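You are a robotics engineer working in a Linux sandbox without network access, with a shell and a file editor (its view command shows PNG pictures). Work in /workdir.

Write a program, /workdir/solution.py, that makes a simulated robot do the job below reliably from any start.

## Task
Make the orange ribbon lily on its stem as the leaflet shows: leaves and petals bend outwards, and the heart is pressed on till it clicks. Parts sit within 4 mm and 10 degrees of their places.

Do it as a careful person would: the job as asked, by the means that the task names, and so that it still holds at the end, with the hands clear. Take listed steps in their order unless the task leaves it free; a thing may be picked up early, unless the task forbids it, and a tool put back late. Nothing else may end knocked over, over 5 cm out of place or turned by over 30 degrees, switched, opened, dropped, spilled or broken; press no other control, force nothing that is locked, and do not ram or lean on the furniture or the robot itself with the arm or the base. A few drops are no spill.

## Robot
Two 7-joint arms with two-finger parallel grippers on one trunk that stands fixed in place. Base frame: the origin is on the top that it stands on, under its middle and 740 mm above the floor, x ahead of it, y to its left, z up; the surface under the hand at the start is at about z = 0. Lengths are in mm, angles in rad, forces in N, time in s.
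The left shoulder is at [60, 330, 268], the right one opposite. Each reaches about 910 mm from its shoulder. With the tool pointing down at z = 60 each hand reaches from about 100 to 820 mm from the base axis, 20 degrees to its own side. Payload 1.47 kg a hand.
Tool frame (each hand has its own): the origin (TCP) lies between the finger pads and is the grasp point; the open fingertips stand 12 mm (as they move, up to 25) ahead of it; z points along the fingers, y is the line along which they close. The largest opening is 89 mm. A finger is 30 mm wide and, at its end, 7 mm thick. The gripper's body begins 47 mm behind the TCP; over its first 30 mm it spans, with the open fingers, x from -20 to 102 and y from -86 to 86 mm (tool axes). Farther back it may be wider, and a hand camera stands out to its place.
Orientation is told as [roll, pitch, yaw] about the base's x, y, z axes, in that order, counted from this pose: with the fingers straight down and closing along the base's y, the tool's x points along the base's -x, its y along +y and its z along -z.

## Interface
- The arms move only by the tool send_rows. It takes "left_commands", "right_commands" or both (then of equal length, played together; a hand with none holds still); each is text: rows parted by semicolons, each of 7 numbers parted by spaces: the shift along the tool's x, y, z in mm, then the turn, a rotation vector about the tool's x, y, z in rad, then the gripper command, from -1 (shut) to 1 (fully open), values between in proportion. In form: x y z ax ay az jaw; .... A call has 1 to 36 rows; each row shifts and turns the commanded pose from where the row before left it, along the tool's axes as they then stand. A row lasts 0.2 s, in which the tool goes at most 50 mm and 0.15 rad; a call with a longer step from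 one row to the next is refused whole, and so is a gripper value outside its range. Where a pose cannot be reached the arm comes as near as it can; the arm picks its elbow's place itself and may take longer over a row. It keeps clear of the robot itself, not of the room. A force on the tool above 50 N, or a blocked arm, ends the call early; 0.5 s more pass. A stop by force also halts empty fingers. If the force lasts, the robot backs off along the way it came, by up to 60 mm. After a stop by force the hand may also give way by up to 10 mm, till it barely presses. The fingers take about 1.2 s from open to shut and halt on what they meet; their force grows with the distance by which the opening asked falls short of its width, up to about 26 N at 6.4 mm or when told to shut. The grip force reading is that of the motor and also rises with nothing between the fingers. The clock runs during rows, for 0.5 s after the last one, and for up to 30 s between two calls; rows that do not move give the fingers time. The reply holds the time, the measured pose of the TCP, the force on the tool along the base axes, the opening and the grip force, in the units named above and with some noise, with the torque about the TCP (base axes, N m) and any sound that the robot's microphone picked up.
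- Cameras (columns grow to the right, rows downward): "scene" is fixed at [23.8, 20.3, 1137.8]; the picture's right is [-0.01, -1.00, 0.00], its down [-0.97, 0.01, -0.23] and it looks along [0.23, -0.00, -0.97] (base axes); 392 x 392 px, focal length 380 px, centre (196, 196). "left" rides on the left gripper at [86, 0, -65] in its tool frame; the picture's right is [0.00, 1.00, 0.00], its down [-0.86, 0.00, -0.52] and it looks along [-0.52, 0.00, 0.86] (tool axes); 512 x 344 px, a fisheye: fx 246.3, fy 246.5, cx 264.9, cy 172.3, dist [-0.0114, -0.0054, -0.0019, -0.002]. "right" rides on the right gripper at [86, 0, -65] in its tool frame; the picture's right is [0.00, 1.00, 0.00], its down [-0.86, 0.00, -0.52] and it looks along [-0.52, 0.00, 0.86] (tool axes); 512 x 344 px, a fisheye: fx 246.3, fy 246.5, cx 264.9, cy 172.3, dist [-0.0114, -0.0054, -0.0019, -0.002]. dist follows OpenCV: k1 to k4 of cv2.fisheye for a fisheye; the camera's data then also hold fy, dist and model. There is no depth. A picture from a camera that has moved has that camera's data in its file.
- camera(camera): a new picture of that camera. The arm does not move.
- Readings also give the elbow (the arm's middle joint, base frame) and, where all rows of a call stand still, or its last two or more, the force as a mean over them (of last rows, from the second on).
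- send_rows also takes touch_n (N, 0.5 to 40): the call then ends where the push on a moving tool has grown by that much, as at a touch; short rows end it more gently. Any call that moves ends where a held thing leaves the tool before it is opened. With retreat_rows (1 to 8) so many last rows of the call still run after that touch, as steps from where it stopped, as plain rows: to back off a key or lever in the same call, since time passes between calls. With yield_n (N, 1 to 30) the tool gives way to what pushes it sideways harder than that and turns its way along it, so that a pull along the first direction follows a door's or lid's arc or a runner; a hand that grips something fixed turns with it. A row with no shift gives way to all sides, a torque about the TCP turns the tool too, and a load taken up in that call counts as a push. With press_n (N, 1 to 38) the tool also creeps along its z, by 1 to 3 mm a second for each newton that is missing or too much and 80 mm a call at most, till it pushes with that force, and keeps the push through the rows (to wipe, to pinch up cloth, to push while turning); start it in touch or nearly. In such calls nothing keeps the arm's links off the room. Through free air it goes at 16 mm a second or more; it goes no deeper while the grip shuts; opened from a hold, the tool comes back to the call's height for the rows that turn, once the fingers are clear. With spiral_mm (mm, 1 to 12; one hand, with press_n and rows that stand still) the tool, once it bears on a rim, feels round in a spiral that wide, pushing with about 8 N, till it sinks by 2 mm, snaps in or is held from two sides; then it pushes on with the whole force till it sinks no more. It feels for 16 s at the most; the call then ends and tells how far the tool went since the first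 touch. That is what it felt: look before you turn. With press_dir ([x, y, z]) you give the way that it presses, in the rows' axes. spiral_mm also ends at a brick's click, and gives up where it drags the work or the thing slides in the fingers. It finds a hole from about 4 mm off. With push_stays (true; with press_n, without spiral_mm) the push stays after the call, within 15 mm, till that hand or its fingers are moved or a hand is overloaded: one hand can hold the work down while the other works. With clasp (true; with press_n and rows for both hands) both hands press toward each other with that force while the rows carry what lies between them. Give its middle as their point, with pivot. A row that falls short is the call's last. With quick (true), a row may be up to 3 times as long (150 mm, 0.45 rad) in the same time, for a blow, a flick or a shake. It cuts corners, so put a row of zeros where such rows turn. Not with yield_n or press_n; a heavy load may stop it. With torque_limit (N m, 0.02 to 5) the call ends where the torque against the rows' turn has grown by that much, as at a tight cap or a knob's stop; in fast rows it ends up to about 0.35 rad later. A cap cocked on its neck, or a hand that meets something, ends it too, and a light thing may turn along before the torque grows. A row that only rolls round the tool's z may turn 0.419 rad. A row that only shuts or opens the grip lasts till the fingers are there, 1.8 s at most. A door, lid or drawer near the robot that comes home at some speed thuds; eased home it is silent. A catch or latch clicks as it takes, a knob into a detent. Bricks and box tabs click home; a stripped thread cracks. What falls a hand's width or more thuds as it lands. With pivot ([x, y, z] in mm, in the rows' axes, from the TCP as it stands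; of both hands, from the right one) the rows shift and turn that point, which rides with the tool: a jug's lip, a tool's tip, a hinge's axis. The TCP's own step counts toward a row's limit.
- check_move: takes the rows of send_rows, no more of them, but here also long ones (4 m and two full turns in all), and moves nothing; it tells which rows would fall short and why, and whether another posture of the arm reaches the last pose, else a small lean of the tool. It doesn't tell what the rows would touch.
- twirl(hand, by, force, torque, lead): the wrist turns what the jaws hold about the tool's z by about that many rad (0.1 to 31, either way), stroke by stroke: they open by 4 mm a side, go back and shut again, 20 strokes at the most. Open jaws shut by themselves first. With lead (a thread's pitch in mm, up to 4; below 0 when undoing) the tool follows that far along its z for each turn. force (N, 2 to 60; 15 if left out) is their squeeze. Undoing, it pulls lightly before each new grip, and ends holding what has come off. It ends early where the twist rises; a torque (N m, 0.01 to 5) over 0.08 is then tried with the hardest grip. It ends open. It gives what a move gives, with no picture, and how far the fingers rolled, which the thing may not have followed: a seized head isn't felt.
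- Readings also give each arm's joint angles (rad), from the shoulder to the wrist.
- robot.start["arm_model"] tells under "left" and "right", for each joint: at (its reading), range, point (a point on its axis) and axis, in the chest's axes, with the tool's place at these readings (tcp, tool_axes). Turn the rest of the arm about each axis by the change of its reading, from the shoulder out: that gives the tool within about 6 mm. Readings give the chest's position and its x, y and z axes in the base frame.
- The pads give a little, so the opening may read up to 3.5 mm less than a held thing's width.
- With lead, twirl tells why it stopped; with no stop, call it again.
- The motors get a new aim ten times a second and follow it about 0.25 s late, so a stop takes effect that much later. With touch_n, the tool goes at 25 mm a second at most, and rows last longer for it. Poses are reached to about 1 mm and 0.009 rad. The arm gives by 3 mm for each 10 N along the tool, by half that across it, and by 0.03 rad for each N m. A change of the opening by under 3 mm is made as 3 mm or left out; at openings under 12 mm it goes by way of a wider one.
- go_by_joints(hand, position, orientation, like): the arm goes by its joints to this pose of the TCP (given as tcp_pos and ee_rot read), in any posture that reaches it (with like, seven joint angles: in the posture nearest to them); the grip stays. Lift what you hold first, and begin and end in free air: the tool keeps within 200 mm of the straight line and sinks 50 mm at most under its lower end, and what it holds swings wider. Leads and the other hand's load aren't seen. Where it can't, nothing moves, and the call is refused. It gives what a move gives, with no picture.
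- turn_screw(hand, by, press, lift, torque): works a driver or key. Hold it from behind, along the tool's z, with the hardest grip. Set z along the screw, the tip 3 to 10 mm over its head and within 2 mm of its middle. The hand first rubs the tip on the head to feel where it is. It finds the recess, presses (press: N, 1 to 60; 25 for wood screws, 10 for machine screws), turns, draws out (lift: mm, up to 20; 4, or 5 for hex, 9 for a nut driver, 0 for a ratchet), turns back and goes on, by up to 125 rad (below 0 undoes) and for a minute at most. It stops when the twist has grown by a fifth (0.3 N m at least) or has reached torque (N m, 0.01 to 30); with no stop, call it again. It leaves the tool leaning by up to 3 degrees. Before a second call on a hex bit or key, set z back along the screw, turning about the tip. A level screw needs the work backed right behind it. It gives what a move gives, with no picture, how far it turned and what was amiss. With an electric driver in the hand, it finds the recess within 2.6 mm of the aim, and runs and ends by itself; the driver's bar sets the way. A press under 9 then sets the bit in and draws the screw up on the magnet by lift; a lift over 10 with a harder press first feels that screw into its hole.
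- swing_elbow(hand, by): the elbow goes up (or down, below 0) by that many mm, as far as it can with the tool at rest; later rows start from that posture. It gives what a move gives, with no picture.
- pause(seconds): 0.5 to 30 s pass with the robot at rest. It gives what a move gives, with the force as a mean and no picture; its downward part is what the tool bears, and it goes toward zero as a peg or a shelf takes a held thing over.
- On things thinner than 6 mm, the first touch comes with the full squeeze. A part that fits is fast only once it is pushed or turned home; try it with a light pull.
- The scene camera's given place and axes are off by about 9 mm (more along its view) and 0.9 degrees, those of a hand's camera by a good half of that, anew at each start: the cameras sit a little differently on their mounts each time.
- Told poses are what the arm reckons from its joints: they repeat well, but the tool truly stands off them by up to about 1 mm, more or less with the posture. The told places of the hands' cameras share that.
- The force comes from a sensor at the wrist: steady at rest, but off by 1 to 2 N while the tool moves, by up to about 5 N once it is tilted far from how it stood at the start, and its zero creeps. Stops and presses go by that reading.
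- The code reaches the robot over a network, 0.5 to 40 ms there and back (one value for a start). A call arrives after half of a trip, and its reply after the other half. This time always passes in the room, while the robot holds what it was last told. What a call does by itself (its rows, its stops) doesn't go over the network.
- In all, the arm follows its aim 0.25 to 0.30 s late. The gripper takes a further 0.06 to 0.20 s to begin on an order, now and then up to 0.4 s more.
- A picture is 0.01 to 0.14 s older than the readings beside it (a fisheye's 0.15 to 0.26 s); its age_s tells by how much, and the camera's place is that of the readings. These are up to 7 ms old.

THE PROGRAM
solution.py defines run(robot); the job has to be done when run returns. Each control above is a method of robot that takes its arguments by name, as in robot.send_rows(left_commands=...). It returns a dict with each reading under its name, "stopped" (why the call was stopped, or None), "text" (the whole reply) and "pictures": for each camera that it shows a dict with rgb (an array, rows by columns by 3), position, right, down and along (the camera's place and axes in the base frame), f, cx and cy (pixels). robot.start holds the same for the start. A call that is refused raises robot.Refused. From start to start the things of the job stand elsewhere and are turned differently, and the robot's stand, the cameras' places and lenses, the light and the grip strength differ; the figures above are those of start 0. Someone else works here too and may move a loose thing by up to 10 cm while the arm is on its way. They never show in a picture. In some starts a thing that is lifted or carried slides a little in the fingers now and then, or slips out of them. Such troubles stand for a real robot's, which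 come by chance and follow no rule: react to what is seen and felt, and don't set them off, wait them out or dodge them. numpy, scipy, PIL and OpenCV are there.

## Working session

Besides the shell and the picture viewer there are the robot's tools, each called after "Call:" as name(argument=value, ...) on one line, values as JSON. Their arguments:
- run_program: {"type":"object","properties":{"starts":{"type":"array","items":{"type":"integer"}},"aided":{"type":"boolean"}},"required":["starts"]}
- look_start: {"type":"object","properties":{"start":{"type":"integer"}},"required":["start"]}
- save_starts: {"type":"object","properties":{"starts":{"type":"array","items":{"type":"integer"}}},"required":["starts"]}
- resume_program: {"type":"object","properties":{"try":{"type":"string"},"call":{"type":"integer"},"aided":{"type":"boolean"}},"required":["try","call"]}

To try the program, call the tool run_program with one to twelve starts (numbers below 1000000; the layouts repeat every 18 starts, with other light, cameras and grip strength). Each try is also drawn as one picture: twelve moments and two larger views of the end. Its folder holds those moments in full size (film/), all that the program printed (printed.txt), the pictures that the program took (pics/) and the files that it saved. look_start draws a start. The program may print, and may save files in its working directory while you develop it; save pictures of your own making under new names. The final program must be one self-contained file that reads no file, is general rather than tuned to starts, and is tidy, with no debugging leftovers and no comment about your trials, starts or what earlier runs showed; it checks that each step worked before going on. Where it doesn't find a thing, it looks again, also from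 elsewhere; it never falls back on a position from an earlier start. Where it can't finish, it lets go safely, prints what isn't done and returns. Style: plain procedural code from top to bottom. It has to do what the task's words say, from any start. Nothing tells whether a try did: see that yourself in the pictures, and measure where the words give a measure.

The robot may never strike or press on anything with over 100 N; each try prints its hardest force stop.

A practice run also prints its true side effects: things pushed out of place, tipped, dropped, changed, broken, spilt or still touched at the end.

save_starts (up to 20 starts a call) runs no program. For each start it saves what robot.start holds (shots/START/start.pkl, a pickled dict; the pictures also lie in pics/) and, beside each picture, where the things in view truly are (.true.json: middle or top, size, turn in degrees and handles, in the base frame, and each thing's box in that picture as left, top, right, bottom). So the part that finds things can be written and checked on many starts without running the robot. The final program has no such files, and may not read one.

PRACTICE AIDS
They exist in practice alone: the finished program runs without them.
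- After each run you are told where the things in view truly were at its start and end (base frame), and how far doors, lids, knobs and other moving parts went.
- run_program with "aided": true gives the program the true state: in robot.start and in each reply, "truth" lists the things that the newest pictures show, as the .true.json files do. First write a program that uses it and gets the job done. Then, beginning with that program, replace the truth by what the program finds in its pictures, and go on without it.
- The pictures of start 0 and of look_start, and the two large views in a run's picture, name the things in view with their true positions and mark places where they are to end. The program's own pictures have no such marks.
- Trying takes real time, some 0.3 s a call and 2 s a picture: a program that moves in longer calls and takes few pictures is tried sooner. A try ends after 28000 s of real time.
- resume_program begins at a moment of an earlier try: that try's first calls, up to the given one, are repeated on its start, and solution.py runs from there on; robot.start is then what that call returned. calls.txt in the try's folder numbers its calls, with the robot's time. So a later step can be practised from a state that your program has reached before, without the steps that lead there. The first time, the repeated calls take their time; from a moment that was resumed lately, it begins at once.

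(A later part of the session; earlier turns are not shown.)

View /workdir/v/a.png

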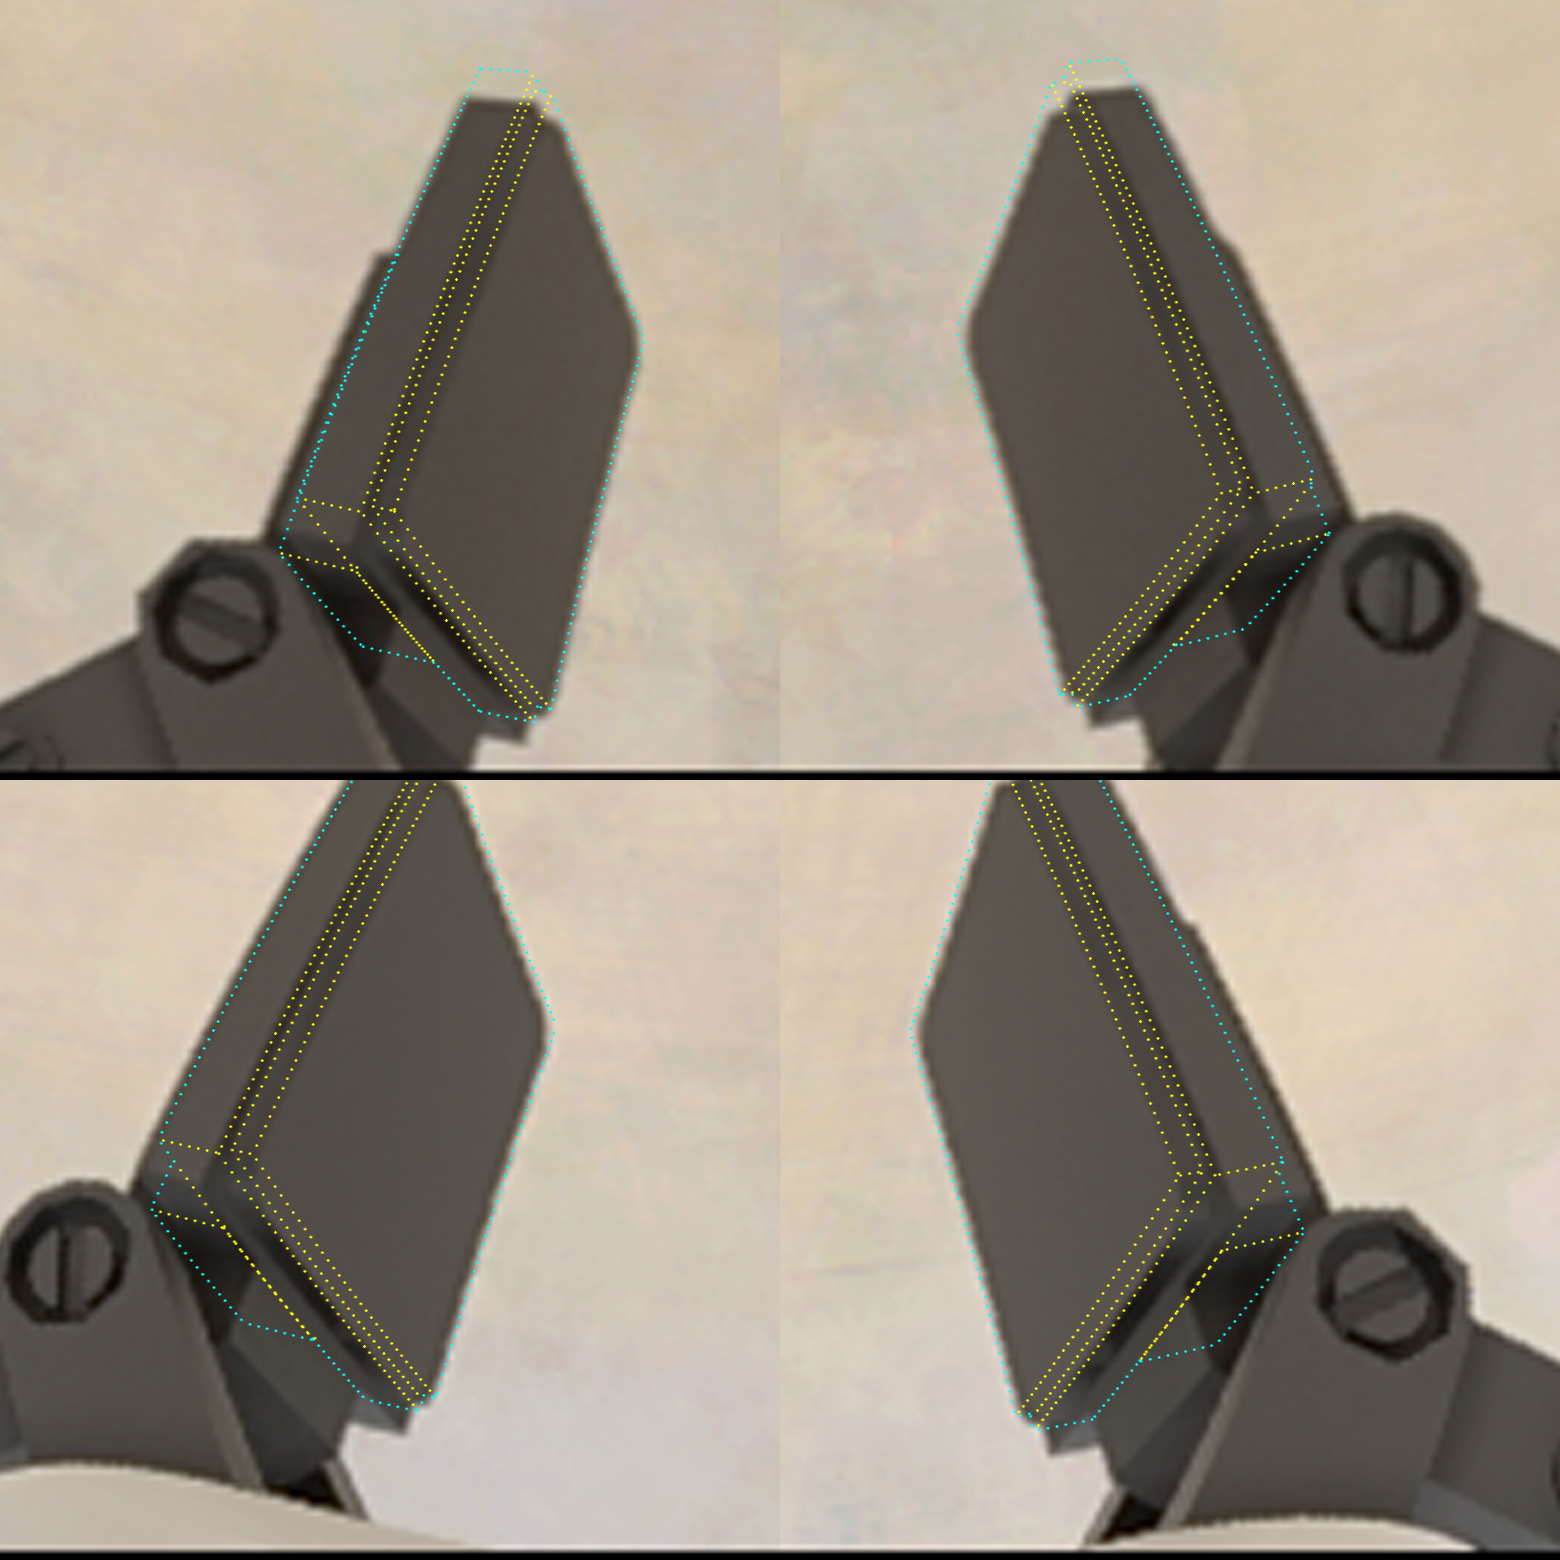

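```bash
cd /workdir && ls && ls src && cat src/a_math.py src/kin.py src/b_mesh.py src/d_vision.py
```

```text
ba.py
ba_006_start0_left.pkl
ba_006_start0_right.pkl
ba_006_start18_left.pkl
ba_006_start18_right.pkl
ba_left.pkl
ba_right.pkl
fing.pkl
geo.py
mont.py
o1
o2
off.py
pics
runs
shots
solution.py
src
start0
t.py
truth.py
v
x1.py
x2.py
x3.py
x4.py
xl2.py
xlib.py
a_math.py
b_mesh.py
d_vision.py
kin.py
import cv2
import numpy as np
from scipy.spatial import cKDTree
from scipy.spatial.transform import Rotation

HANDS = ("left", "right")
X, Y, Z = np.eye(3)
DOWN = np.diag([-1.0, 1.0, -1.0])


# ---------------------------------------------------------------- poses (4 x 4 matrices, mm and rad)

def unit(v):
    return v / (np.linalg.norm(v, axis=-1, keepdims=True) + 1e-12)


def turn(vector):
    return Rotation.from_rotvec(vector).as_matrix()


def turn_vector(R):
    return Rotation.from_matrix(R).as_rotvec()


def pose(p=(0, 0, 0), R=np.eye(3)):
    T = np.eye(4)
    T[:3, :3], T[:3, 3] = R, p
    return T


def spin(axis, degrees):
    return pose(R=turn(axis * np.radians(degrees)))


def inverse(T):
    return pose(-T[:3, :3].T @ T[:3, 3], T[:3, :3].T)


def apply(T, points):
    return np.asarray(points) @ T[:3, :3].T + T[:3, 3]


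def shifted(T, by):
    return pose(T[:3, 3] + by, T[:3, :3])


def frame(p, z, x):
    """The pose at p whose z axis is z and whose x axis lies as near to x as it can."""
    z = unit(np.asarray(z, float))
    y = unit(np.cross(z, x))
    return pose(p, np.column_stack([np.cross(y, z), y, z]))


def gap(A, B):
    """Distance in mm and angle in degrees between two poses."""
    angle = np.linalg.norm(turn_vector(A[:3, :3].T @ B[:3, :3]))
    return np.linalg.norm(A[:3, 3] - B[:3, 3]), np.degrees(angle)


def angle_about(axis, a, b):
    """The turn about the axis that takes the direction a to the direction b."""
    flat = np.sum(a * b, -1) - np.sum(a * axis, -1) * np.sum(b * axis, -1)
    return np.arctan2(np.sum(np.cross(a, b) * axis, -1), flat)


def times(R, v):
    return (R @ v[..., None])[..., 0]
ARMS = {}


def read_arms(start):
    chest = np.array(start["chest position"], float)
    for hand in HANDS:
        told = start["arm_model"][hand]
        ARMS[hand] = dict(at=np.array(told["at"]), range=np.array(told["range"]), axis=unit(np.array(told["axis"])),
                          point=np.array(told["point"]) + chest,
                          tool=frame(np.array(told["tcp"]) + chest, told["tool_axes"][2], told["tool_axes"][0]))


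def link_motions(hand, joints):
    """For many postures, how each link has turned and shifted since the start."""
    arm = ARMS[hand]
    R, p = np.eye(3)[None], np.zeros((1, 3))
    motions = []
    for axis, point, angle in zip(arm["axis"], arm["point"], (joints - arm["at"]).T):
        step = turn(angle[:, None] * axis)
        R, p = R @ step, p + times(R, point - step @ point)
        motions.append((R, p))
    return motions


def cone_turns(axis, a, b, cosine):
    """Both turns about the axis after which the scalar product of a and b has this value."""
    along_a, along_b = np.sum(a * axis, -1), np.sum(b * axis, -1)
    size = np.linalg.norm(np.cross(axis, a), axis=-1) * np.linalg.norm(np.cross(axis, b), axis=-1)
    with np.errstate(invalid="ignore"):
        spread = np.arccos((cosine - along_a * along_b) / (size + 1e-12))
    middle = angle_about(axis, a, b)
    return np.concatenate([middle + spread, middle - spread])


def postures(hand, T):
    """The joint angles that put the tool at T, in closed form for a fan of angles of the last joint."""
    arm = ARMS[hand]
    a, p = arm["axis"], arm["point"]
    G = T @ inverse(arm["tool"])
    t7 = np.linspace(*arm["range"][6], 90) - arm["at"][6]
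    R6 = G[:3, :3] @ turn(-t7[:, None] * a[6])
    reach = apply(G, p[6]) + R6 @ (p[4] - p[6]) - p[1]
    fore, upper = p[4] - p[3], p[1] - p[3]
    t4 = cone_turns(a[3], fore, upper, (fore @ fore + upper @ upper - np.sum(reach ** 2, 1)) / 2)
    keep = np.flatnonzero(np.isfinite(t4))
    t4, t7, R6, reach = t4[keep], t7[keep % 90], R6[keep % 90], unit(reach[keep % 90])
    if not len(keep):
        return np.zeros((0, 7))
    R4 = turn(t4[:, None] * a[3])
    bent = unit(R4 @ fore - upper)
    normal = unit(np.cross(bent, reach))
    R3 = turn(normal * angle_about(normal, bent, reach)[:, None])
    swing = cone_turns(reach, times(R3, R4 @ a[4]), R6 @ a[5], 0.0)
    keep = np.flatnonzero(np.isfinite(swing))
    if not len(keep):
        return np.zeros((0, 7))
    rows = keep % len(t4)
    R3 = turn(reach[rows] * swing[keep, None]) @ R3[rows]
    wrist = (R3 @ R4[rows]).transpose(0, 2, 1) @ R6[rows]
    t5 = angle_about(a[4], a[5], wrist @ a[5])
    t6 = -angle_about(a[5], a[4], a[4] @ wrist)
    t2 = np.nan_to_num(cone_turns(a[1], a[2], a[0], R3 @ a[2] @ a[0]))
    R3, R2 = np.concatenate([R3, R3]), turn(t2[:, None] * a[1])
    t1 = angle_about(a[0], R2 @ a[2], R3 @ a[2])
    t3 = -angle_about(a[2], a[0] @ R2, a[0] @ R3)
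    joints = np.column_stack([t1, t2, t3, np.tile(np.column_stack([t4[rows], t5, t6, t7[rows]]), (2, 1))])
    joints = (joints + arm["at"] + np.pi) % (2 * np.pi) - np.pi
    return joints[np.all((joints > arm["range"][:, 0]) & (joints < arm["range"][:, 1]), 1)]


# ---------------------------------------------------------------- meshes

PLAIN, RED, GREEN, BLACK, CLAY = range(5)


def loft(loops, paint, closed=True):
    """The skin over a row of loops of points; closed ones run counter-clockwise and are capped."""
    loops = np.array(loops, float)
    n, m = loops.shape[:2]
    index = np.arange(n * m).reshape(n, m)
    if closed:
        index = np.column_stack([index, index[:, 0]])
    a, b, c, d = (k.ravel() for k in (index[:-1, :-1], index[:-1, 1:], index[1:, 1:], index[1:, :-1]))
    faces = [np.column_stack([a, b, c]), np.column_stack([a, c, d])]
    if closed:
        fan = np.column_stack([np.zeros(m - 2, int), np.arange(1, m - 1), np.arange(2, m)])
        faces += [fan[:, ::-1], fan + (n - 1) * m]
    faces = np.vstack(faces)
    return loops.reshape(-1, 3), faces, np.full(len(faces), paint)


def oblong(x, y, half_x, half_y, z):
    return [[x + i * half_x, y + j * half_y, z] for i, j in ((1, -1), (1, 1), (-1, 1), (-1, -1))]


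def box(low, high, paint=PLAIN):
    (x, y, _), (half_x, half_y, _) = np.add(low, high) / 2, np.subtract(high, low) / 2
    return loft([oblong(x, y, half_x, half_y, z) for z in (low[2], high[2])], paint)


def polygon(radius, z, corners, phase=0.0):
    angle = 2 * np.pi * (np.arange(corners) + phase) / corners
    return np.column_stack([radius * np.cos(angle), radius * np.sin(angle), np.full(corners, z)])


def lathe(profile, paint, corners=24, phase=0.0):
    return loft([polygon(radius, z, corners, phase) for radius, z in profile], paint)


def mark(loop, paint=PLAIN):
    """A flat patch, such as the mouth of a hole."""
    m = len(loop)
    faces = np.column_stack([np.zeros(m - 2, int), np.arange(1, m - 1), np.arange(2, m)])
    return np.array(loop, float), faces, np.full(m - 2, paint)


def placed(T, piece):
    return apply(T, piece[0]), piece[1], piece[2]


def mesh(pieces):
    """Join pieces, and list each edge with the faces on its two sides."""
    first = np.cumsum([0] + [len(piece[0]) for piece in pieces])
    V = np.vstack([piece[0] for piece in pieces])
    F = np.vstack([piece[1] + k for piece, k in zip(pieces, first)])
    paint = np.concatenate([piece[2] for piece in pieces])
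    normal = unit(np.cross(V[F[:, 1]] - V[F[:, 0]], V[F[:, 2]] - V[F[:, 0]]))
    pairs = np.sort(F[:, [0, 1, 1, 2, 2, 0]].reshape(-1, 2), 1)
    key = pairs[:, 0] * len(V) + pairs[:, 1]
    one = np.unique(key, return_index=True)[1]
    other = len(key) - 1 - np.unique(key[::-1], return_index=True)[1]
    sides = np.column_stack([one, other]) // 3
    crease = np.sum(normal[sides[:, 0]] * normal[sides[:, 1]], 1) < 0.62
    return dict(V=V, F=F, paint=paint, normal=normal, centroid=V[F].mean(1), edges=pairs[one], sides=sides,
                rim=one == other, crease=crease, middle=(V.min(0) + V.max(0)) / 2)


# ---------------------------------------------------------------- pictures, and fitting meshes to their edges

def project(view, points):
    """Pixels of points of the base frame in a fisheye picture."""
    P = (points - view["camera"][:3, 3]) @ view["camera"][:3, :3]
    r = np.hypot(P[..., 0], P[..., 1]) + 1e-9
    angle = np.arctan2(r, P[..., 2])
    scale = angle * np.polyval(view["lens"], np.minimum(angle, 1.4) ** 2) / r
    return P[..., :2] * scale[..., None] * view["focal"] + view["centre"]


def rays(view, pixels):
    """Directions in the base frame along which these pixels look."""
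    xy = (np.asarray(pixels, float) - view["centre"]) / view["focal"]
    r = np.linalg.norm(xy, axis=-1) + 1e-9
    angle = r
    for _ in range(5):
        angle = r / np.polyval(view["lens"], np.minimum(angle, 1.4) ** 2)
    P = np.concatenate([xy * (np.sin(angle) / r)[..., None], np.cos(angle)[..., None]], -1)
    return P @ view["camera"][:3, :3].T


def sample(image, pixels):
    pixels = pixels.astype(np.float32)
    return cv2.remap(image, pixels[..., 0], pixels[..., 1], cv2.INTER_LINEAR, borderMode=cv2.BORDER_REPLICATE)


def ramp(value, low, high):
    return np.clip((value - low) / (high - low), 0, 1)


def paints(rgb):
    """For each paint, how much every pixel looks like it."""
    r, g, b = cv2.GaussianBlur(rgb, (0, 0), 0.6).transpose(2, 0, 1)
    redness = (r - g) / (r + g + 12)
    red = ramp(redness, 0.24, 0.44) * ramp(r - g, 10, 22)
    green = ramp((g - np.maximum(r, b)) / (g + 12), 0.06, 0.2)
    black = ramp(np.maximum(r, g), 85, 55) * (1 - red) * (1 - green)
    return np.dstack([0 * r, red, green, black, ramp(redness, 0.1, 0.2)]).astype(np.float32)


def inside_picture(view, pixels):
    height, width = view["rgb"].shape[:2]
    return (np.all((pixels > 3) & (pixels < (width - 4, height - 4)), -1)
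            & (np.linalg.norm(pixels - view["centre"], axis=-1) < 248))


def crossings(eye, points, triangles):
    """For each line of sight through a point: does it cross a triangle at all, and does it before the point?"""
    if not len(triangles) or not len(points):
        return np.zeros(len(points), bool), np.zeros(len(points), bool)
    P, corners = points - eye, triangles - eye
    axis = unit(unit(P).mean(0))
    cone = np.arccos(np.clip((unit(P) @ axis).min(), -1, 1))
    ways = unit(corners)
    span = np.linalg.norm(ways - np.roll(ways, 1, 1), axis=2).max(1)
    corners = corners[np.arccos(np.clip(ways @ axis, -1, 1)).min(1) < cone + 1.2 * span]
    planes = np.cross(corners, np.roll(corners, -1, 1))
    planes /= np.sum(planes[:, 0] * corners[:, 2], 1)[:, None, None] + 1e-9
    u, v, w = (P @ planes[:, k].T for k in range(3))
    crossed = (u > 0) & (v > 0) & (w > 0)
    before = u + v + w > 1 + 0.8 / np.linalg.norm(P, axis=1)[:, None]
    return crossed.any(1), (crossed & before).any(1)


def triangles_of(things):
    return np.concatenate([np.zeros((0, 3, 3))] + [apply(T, shape["V"])[shape["F"]] for shape, T in things])


def outline(shape, T, view, cover, spacing):
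    """Visible points on the edges of a mesh: in its frame, with their outward directions in the picture, and paints."""
    eye = view["camera"][:3, 3]
    facing = np.sum(shape["normal"] * (apply(inverse(T), eye) - shape["centroid"]), 1) > 0
    a, b = facing[shape["sides"]].T
    chosen = shape["rim"] | (a != b) | (shape["crease"] & a & b)
    ends = shape["V"][shape["edges"][chosen]]
    face = np.where(a, *shape["sides"].T)[chosen]
    pixels = project(view, apply(T, ends))
    length = np.linalg.norm(pixels[:, 1] - pixels[:, 0], axis=1) + 1e-6
    total = np.cumsum(length)
    along = np.arange(spacing / 2, total[-1], spacing)
    k = np.searchsorted(total, along)
    way = ends[k, 1] - ends[k, 0]
    points = ends[k, 1] - way * ((total[k] - along) / length[k])[:, None]
    world = apply(T, points)
    out = unit(np.cross(way @ T[:3, :3].T, world - eye))
    out *= np.sign(np.sum(out * (world - apply(T, shape["centroid"][face[k]])), 1))[:, None]
    pixels = project(view, world)
    keep = inside_picture(view, pixels)
    backed, hidden = crossings(eye, world + 0.15 * out, triangles_of([(shape, T)]))
    keep &= ~hidden
    keep[keep] = ~crossings(eye, (world + 0.4 * out)[keep], cover)[1]
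    tangent = unit(project(view, apply(T, points + 0.05 * unit(way))) - pixels)
    normal = tangent[:, ::-1] * (1, -1)
    normal *= np.sign(np.sum(normal * (project(view, world + 0.1 * out) - pixels), 1))[:, None]
    paint = np.where(backed, PLAIN, shape["paint"][face[k]])
    return points[keep], normal[keep], paint[keep]


def find_edges(view, pixels, normal, paint, reach):
    """Along each normal the likeliest edge within reach: its offset in pixels, and how much to trust it."""
    steps = np.arange(-reach - 2, reach + 2.1, 0.5)
    line = pixels[:, None] + steps[:, None] * normal[:, None]
    side = normal[:, None, ::-1] * (0.7, -0.7)
    colour = (sample(view["rgb"], line + side) + sample(view["rgb"], line - side)) / 2
    slope = np.linalg.norm(colour[:, 4:] - colour[:, :-4] + colour[:, 3:-1] - colour[:, 1:-3], axis=2)
    rows = np.arange(len(pixels))
    painted = np.dstack([sample(view["paint"][..., :4], line), sample(view["paint"][..., 4], line)])[rows, :, paint]
    leaves = np.clip(painted[:, :-8] - painted[:, 8:], 0, 1)
    before, middle, after = slope[:, 1:-3], slope[:, 2:-2], slope[:, 3:-1]
    trust = np.where(paint[:, None] == PLAIN, 0.5, 0.15 + 0.85 * leaves) * middle / (middle + 40)
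    trust *= (middle >= before) & (middle > after) & (middle > 12)
    k = np.argmax(trust * np.exp(-0.5 * (steps[4:-4] / (0.7 * reach)) ** 2), 1)
    before, middle, after = before[rows, k], middle[rows, k], after[rows, k]
    fraction = np.clip(0.5 * (before - after) / (before - 2 * middle + after - 1e-6), -0.5, 0.5)
    return steps[4:-4][k] + 0.5 * fraction, trust[rows, k]
```

```bash
cd /workdir && cat off.py xl2.py x4.py truth.py mont.py && ls runs* tries* 2>/dev/null | head -50
```

```text
# offline helpers: calibrated views and shape fitting
exec(open('/workdir/src/a_math.py').read()+open('/workdir/src/b_mesh.py').read()+open('/workdir/src/d_vision.py').read())
import pickle
CAM=frame([86,0,-65],[-.5176,0,.8556],Y)
def orth(M):
    u,s,v=np.linalg.svd(M); return u@v
def mkview(p,cam=None):
    told=pose(p['position'],orth(np.array([p['right'],p['down'],p['along']]).T))
    rgb=p['rgb'].astype(np.float32)
    return dict(rgb=rgb,paint=paints(rgb),told=told,camera=told if cam is None else cam,lens=np.r_[p['dist'][::-1],1],focal=np.array([p['f'],p['fy']]),centre=np.array([p['cx'],p['cy']]))
def baviews(run,hand):
    P,x=pickle.load(open(f'/workdir/ba_{run}_{hand}.pkl','rb')); out=[]
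    for p in P:
        v=mkview(p,pose(p['t'],p['R'])); v.update(tag=p['tag'],rd=p['rd'],hand=hand,run=run,mount=pose(x[3:6],turn(x[:3]/200))); out.append(v)
    return out
def draw(view,things,size=70,scale=5,centre=None,cover=np.zeros((0,3,3)),gamma=1):
    c=project(view,apply(things[0][1],things[0][0]['middle'])) if centre is None else np.array(centre)
    M=np.array([[1/scale,0,c[0]-size],[0,1/scale,c[1]-size]])
    im=cv2.warpAffine(255*(view['rgb']/255)**gamma,M,(int(2*size*scale),)*2,flags=cv2.INTER_CUBIC|cv2.WARP_INVERSE_MAP).clip(0,255).astype(np.uint8)[:,:,::-1].copy()
    for sh,T in things:
        pts,n,pa=outline(sh,T,view,cover,1.5); uv=(project(view,apply(T,pts))-c+size)*scale
        for u,k in zip(uv,pa): cv2.circle(im,tuple(np.round(u*8).astype(int)),6,(255,255,0) if k else (0,255,255),-1,cv2.LINE_AA,3)
    return im
def sheet(ims,out,cols):
    ims=list(ims)
    while len(ims)%cols: ims.append(ims[0]*0)
    cv2.imwrite(out,np.vstack([np.hstack(ims[i:i+cols]) for i in range(0,len(ims),cols)]))
def shapefit(build,par,free,groups,reaches,shift=0.3,prior={},cover=None,dof=np.ones(6),verbose=True,bias=True):
    """groups: list of [T,[views]]; fits shape params, poses, per-view shifts and an edge bias"""
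    par=dict(par); ns=len(free); nv=sum(len(g[1]) for g in groups); N=ns+6*len(groups)+2*nv+1; x0={k:par[k] for k in free}
    for g in groups:
        for v in g[1]: v.setdefault('sh',{}).setdefault(id(g),np.zeros(2))
    b=0
    for reach in reaches:
        pcs=build(par); sh=mesh(pcs); dV=[(np.vstack([q[0] for q in build({**par,k:par[k]+1e-3})])-sh['V'])/1e-3 for k in free]
        H=np.zeros((N,N)); G=np.zeros(N); iv=0; E=[]
        for gi,g in enumerate(groups):
            T=g[0]; c=apply(T,sh['middle'])
            for v in g[1]:
                pts,n,pa=outline(sh,T,v,cover(v) if cover else np.zeros((0,3,3)),1.5); o=ns+6*len(groups)+2*iv; iv+=1; s=v['sh'][id(g)]
                H[o,o]+=1/shift**2;H[o+1,o+1]+=1/shift**2; G[o:o+2]-=s/shift**2
                if len(pts)<5: continue
                # shape derivative: find the edge that each point lies on
                A,B=sh['V'][sh['edges'][:,0]],sh['V'][sh['edges'][:,1]]; d=B-A
                t=np.clip(((pts[:,None]-A)*d).sum(2)/((d*d).sum(1)+1e-12),0,1); k=np.linalg.norm(pts[:,None]-A-t[...,None]*d,axis=2).argmin(1); t=t[np.arange(len(k)),k][:,None]
                W=apply(T,pts); uv=project(v,W); gr=np.stack([((project(v,W+.01*e)-uv)*n).sum(1)/.01 for e in np.eye(3)],1)
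                off,w=find_edges(v,uv+s+n*(b*(pa>0))[:,None],n,pa,reach); sig=max(.35,reach/4); w=w/(1+(off/sig)**2)**2/sig**2
                J=np.zeros((len(pts),N)); gl=gr@T[:3,:3]
                for i,D in enumerate(dV): J[:,i]=((D[sh['edges'][k,0]]*(1-t)+D[sh['edges'][k,1]]*t)*gl).sum(1)
                J[:,ns+6*gi:ns+6*gi+6]=np.c_[np.cross(W-c,gr),gr]*dof; J[:,o:o+2]=n; J[:,-1]=(pa>0)*bias
                H+=J.T@(J*w[:,None]); G+=J.T@(w*off); E.append(off[w>0])
            i=np.arange(6)+ns+6*gi; H[i,i]+=[30,30,30,.03,.03,.03]
        for i,k in enumerate(free):
            sd=prior.get(k,3.); H[i,i]+=1/sd**2+.1; G[i]+=(x0[k]-par[k])/sd**2
        H[-1,-1]+=10 if reach<=2 else 1e6
        dx=np.linalg.solve(H,G); b+=dx[-1]; iv=0
        for i,k in enumerate(free): par[k]+=dx[i]
        for gi,g in enumerate(groups):
            d=dx[ns+6*gi:ns+6*gi+6]; c=apply(g[0],sh['middle']); g[0]=pose(c+d[3:],turn(d[:3]))@pose(-c)@g[0]
            for v in g[1]: o=ns+6*len(groups)+2*iv; iv+=1; v['sh'][id(g)]=v['sh'][id(g)]+dx[o:o+2]
    E=np.concatenate(E); sd=np.sqrt(np.diag(np.linalg.inv(H)))
    if verbose: print('med',np.median(abs(E)).round(3),'bias',round(b,3),' '.join(f'{k}={par[k]:.3f}({sd[i]:.2f})' for i,k in enumerate(free)))
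    return par
import pickle
S={}
def rpy(r): return Rotation.from_euler('xyz',r).as_matrix()@DOWN
def init(robot):
    S.update(robot=robot,last=robot.start,log=[],calls=[],jaw={h:1.0 for h in HANDS}); read_arms(robot.start)
    S['cmd']={h:now(h) for h in HANDS}
def now(h): r=S['last']; return pose(r[h+'_tcp_pos'],rpy(r[h+'_ee_rot']))
def keep(r,tag):
    S['last']=r; S['calls'].append((tag,{k:v for k,v in r.items() if k not in('pictures','truth','text')})); return r
def rows_to(A,B,jaw,step=45,astep=.14):
    w=turn_vector(A[:3,:3].T@B[:3,:3]); d=B[:3,3]-A[:3,3]
    n=int(max(1,np.ceil(np.linalg.norm(d)/step),np.ceil(np.linalg.norm(w)/astep))); out=[];R=A[:3,:3]
    for i in range(n): out.append([*(R.T@d/n),*(w/n),jaw]); R=R@turn(w/n)
    return out
def txt(rows): return '; '.join(' '.join(f'{v:.5f}' for v in r) for r in rows)
def move(h,T,jaw=None,step=45,still=2,**kw):
    if jaw is not None: S['jaw'][h]=jaw
    rows=rows_to(S['cmd'][h],T,S['jaw'][h],step)+[[0]*6+[S['jaw'][h]]]*still
    for i in range(0,len(rows),36): r=keep(S['robot'].send_rows(**{h+'_commands':txt(rows[i:i+36])},**kw),('rows',h))
    S['cmd'][h]=T; g=gap(now(h),T)
    if r['stopped'] or g[0]>2.5: print('OFF',h,T[:3,3].round(),np.round(g,1),r['stopped']); S['cmd'][h]=now(h)
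    return r
def skeleton(h,Q):
    a=ARMS[h]; M=link_motions(h,Q); at=lambda k,p:M[k][0]@p+M[k][1]
    z=a['tool'][:3,2]; t=a['tool'][:3,3]; f=a['axis'][4]*np.sign(a['axis'][4]@(a['point'][4]-a['point'][3]))
    return dict(S=a['point'][1],U=at(2,a['point'][2]),E=at(2,a['point'][3]),F=at(3,a['point'][4]-342*f),W=at(3,a['point'][4]),H=at(6,t-247*z),G=at(6,t-90*z),C=at(6,apply(a['tool'],[86,0,-65])))
def segd(P,A,B):
    d=B-A; t=np.clip(np.sum((P-A)*d,-1)/np.sum(d*d,-1),0,1); return np.linalg.norm(P-A-t[...,None]*d,axis=-1)
def best(h,T):
    Q=postures(h,T)
    if not len(Q): return None
    k=skeleton(h,Q); r=ARMS[h]['range']; m=np.minimum(Q-r[:,0],r[:,1]-Q).min(1); base=k['S']*[1,1,0]
    sc=np.min([np.minimum(segd(k[n],base,k['S']),segd(k[n],k['S'],k['U']))-rad for n,rad in(('W',130),('H',120),('G',120),('C',85))],0)
    pole=np.min([np.hypot(*(k[n][:,:2]).T) for n in 'EWHGC'],0)-130
    c=-k['E'][:,2]/300+np.maximum(0,.35-m)*10+np.maximum(0,50-sc)/15+np.maximum(0,40-pole)/10+.2*np.abs(Q[:,2])+.5*np.maximum(0,abs(Q[:,4])-1.5)
    i=c.argmin(); return Q[i],c[i],sc[i]
def joints_to(h,T,q):
    r=keep(S['robot'].go_by_joints(hand=h,position=list(T[:3,3]),orientation=list(Rotation.from_matrix(T[:3,:3]@DOWN).as_euler('xyz')),like=list(q)),('joints',h)); S['cmd'][h]=T
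    print('  joints off',np.abs(np.array(r[h+'_joint angles'])-q).max().round(2),np.round(gap(now(h),T),1))
def check(h,A,B):
    c=S['robot'].check_move(**{h+'_commands':txt(rows_to(A,B,S['jaw'][h],200,.5))}); return 'every row' in c['text'],c['text']
def goto(h,T,high=330):
    b=best(h,T)
    if b is None: print('no ik'); return False
    q=b[0]; q0=np.array(S['last'][h+'_joint angles'])
    A=S['cmd'][h]
    if np.abs(q-q0).max()<1.2 and gap(A,T)[0]<110 and check(h,A,T)[0]: move(h,T); return True
    up=shifted(A,Z*max(0,high-A[2,3]))
    if check(h,A,up)[0]: move(h,up,still=0)
    else: print('cannot rise',check(h,A,up)[1]); move(h,shifted(A,Z*max(0,250-A[2,3])))
    H=shifted(T,Z*max(0,high-T[2,3])); Q=postures(h,H)
    if not len(Q): print('no hover'); return False
    try: joints_to(h,H,Q[np.abs(Q-q).sum(1).argmin()])
    except S['robot'].Refused as e: print('REF',e,np.round(b[1:],1)); return False
    ok,t=check(h,H,T)
    if not ok: print('descent',t,np.round(b[1:],1)); return False
    move(h,T); print('  posture',q.round(2),np.round(S['last'][h+'_joint angles'],2),np.round(b[1:],1)); return True
CP=np.array([86.,0,-65]); CA=np.array([-.518,0,.8554])
def look_pose(target,dist,az,el):
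    R=turn(Z*np.radians(az))@turn(Y*np.radians(el-58.8))@DOWN
    return pose(np.array(target,float)-dist*(R@CA)-R@CP,R)
def snap(h,tag):
    r=S['robot'].camera(camera=h); p=r['pictures'][h]
    S['log'].append((tag,h,p,S['calls'][-1][1])); return p
def done(): pickle.dump(S['log'],open('log.pkl','wb')); pickle.dump(S['calls'],open('calls.pkl','wb'))
def views(h,tag,t,L):
    for az,el,d in L:
        if goto(h,look_pose(t,d,az,el)): snap(h,tag)
def run(robot):
    init(robot)
    for h,sg in(('left',1),('right',-1)):
        o='right' if h=='left' else 'left'
        goto(o,pose([250,-sg*560,380],DOWN))
        views(h,'cal',[480,30,30],[(0,60,400),(0,80,330),(0,45,330),(-40,55,330),(-90,65,330),(-140,80,330),(40,55,330),(90,65,330),(140,80,330),(180,85,300)])
        views(h,'pot',[292,78,140],[(0,85,150),(0,50,150),(-60*sg,35,150),(-110*sg,50,150),(-110*sg,75,150),(60*sg,50,150),(170,55,160)])
        if h=='left':
            views(h,'wide',[288,312,32],[(9,100,150),(9,70,150),(9,45,155),(60,40,155),(99,20,165),(99,50,155),(140,40,160),(189,35,165),(189,65,150),(-81,25,165),(-81,60,150),(-30,60,150)])
            views(h,'lwide',[357,496,8],[(20,40,150),(20,80,140),(-60,30,150),(-60,65,140),(115,30,150),(115,65,140),(205,40,150),(205,70,140)])
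            views(h,'lring',[186,359,25],[(180,80,140),(180,45,140),(-130,35,150),(-130,65,140)])
            views(h,'lupr',[348,-33,8],[(0,60,150),(0,85,145),(180,45,150),(90,40,160),(130,70,150)])
            views(h,'heart',[284,-36,8],[(0,40,150),(0,80,145),(180,45,150),(90,40,150),(90,65,150)])
        else:
            views(h,'upr',[273,-200,45],[(0,95,160),(0,65,165),(0,35,170),(-45,35,170),(-90,25,180),(-90,55,170),(90,25,180),(45,40,170)])
            views(h,'leaf',[377,-195,45],[(0,100,165),(0,65,170),(-45,35,175),(-90,25,185),(-90,55,175),(90,25,185),(90,60,175),(135,40,175),(180,50,175),(-135,45,175)])
            views(h,'lshort',[300,-429,8],[(0,40,150),(0,80,145),(90,40,150),(90,70,140),(180,40,150),(-90,45,150)])
            views(h,'llong',[501,-248,8],[(0,45,160),(0,80,150),(90,35,160),(90,70,150),(180,50,160)])
            views(h,'sring',[127,0,10],[(180,85,140),(180,50,140),(130,40,140),(90,60,140)])
        goto(h,pose([300,sg*300,330],DOWN))
    done()
import json,sys
def things(i):
    out={}
    for c in ['scene','left','right']:
        for t in json.load(open(f'/workdir/shots/{i}/pics/000_{c}.true.json'))['things']:
            out[(t['name'],tuple(t['centre']))]=t
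    return [out[k] for k in sorted(out)]
if __name__=='__main__':
    for i in sys.argv[1:]:
        print('start',i)
        for t in things(i):
            print('  ',{k:v for k,v in t.items() if k not in('box','size')} if len(t)>7 else (t['name'],t['centre'],t['yaw'],t['tilt'],t['foot_top_z']))
import cv2,sys,numpy as np,glob
def mont(files,out,cols=2,scale=1.7,rot=True,crop=None):
    ims=[]
    for f in files:
        im=cv2.imread(f) if isinstance(f,str) else f
        if crop: im=im[crop[1]:crop[3],crop[0]:crop[2]]
        if rot: im=im[::-1,::-1]
        im=cv2.resize(im,None,fx=scale,fy=scale,interpolation=cv2.INTER_CUBIC)
        if isinstance(f,str): cv2.putText(im,f.split('/')[-1][:-4],(4,16),0,.55,(0,255,255),1)
        ims.append(im)
    while len(ims)%cols: ims.append(ims[0]*0)
    cv2.imwrite(out,np.vstack([np.hstack(ims[i:i+cols]) for i in range(0,len(ims),cols)]))
runs:
002_start1
003_start0
004_start0
005_start0
006_start0
006_start18
```

View /workdir/start0/pics/000_scene.png

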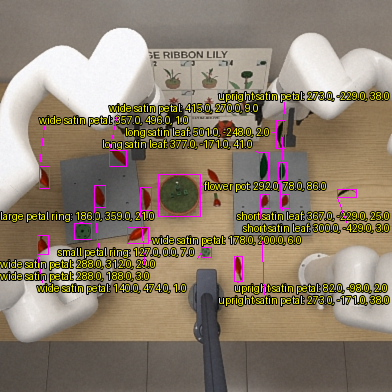

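```bash
cd /workdir && ls v | head -100; ls runs/006_start0 runs/006_start0/pics | head -30; python truth.py 0
```

```text
a.png
all0.png
all1.png
b.png
c.png
s0_left.png
s0_right.png
s0_scene.png
runs/006_start0:
calls.pkl
calls.txt
film
film.png
log.pkl
pics
printed.txt
solution.py

runs/006_start0/pics:
000_left.json
000_left.png
000_right.json
000_right.png
000_scene.json
000_scene.png
012_left.json
012_left.png
019_left.json
019_left.png
026_left.json
026_left.png
033_left.json
033_left.png
036_left.json
036_left.png
043_left.json
043_left.png
050_left.json
start 0
   ('flower pot', [292.0, 78.0, 86.0], -78.0, 0, [0.0, 171.0])
   ('large petal ring', [186.0, 359.0, 21.0], 92.0, 0, [14.0, 27.0])
   ('long satin leaf', [377.0, -171.0, 41.0], 0.0, 4, [0.0, 82.0])
   ('long satin leaf', [501.0, -248.0, 2.0], -56.0, 70, [-36.0, 41.0])
   ('short satin leaf', [300.0, -429.0, 3.0], 147.0, 67, [-25.0, 30.0])
   ('short satin leaf', [367.0, -229.0, 25.0], 0.0, 3, [2.0, 49.0])
   ('small petal ring', [127.0, 0.0, 7.0], 14.0, 0, [0.0, 13.0])
   ('upright satin petal', [82.0, -98.0, 2.0], -52.0, 76, [-23.0, 28.0])
   ('upright satin petal', [273.0, -229.0, 38.0], 0.0, 3, [3.0, 73.0])
   ('upright satin petal', [273.0, -171.0, 38.0], 0.0, 3, [3.0, 73.0])
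   ('wide satin petal', [140.0, 474.0, 1.0], -160.0, 44, [-38.0, 40.0])
   ('wide satin petal', [178.0, 200.0, 6.0], -54.0, 37, [-32.0, 45.0])
   ('wide satin petal', [288.0, 188.0, 3.0], 157.0, 62, [-35.0, 40.0])
   ('wide satin petal', [288.0, 312.0, 29.0], 9.0, 3, [1.0, 58.0])
   ('wide satin petal', [357.0, 496.0, 1.0], -154.0, 44, [-38.0, 40.0])
   ('wide satin petal', [415.0, 270.0, 9.0], -157.0, 43, [-32.0, 49.0])
```

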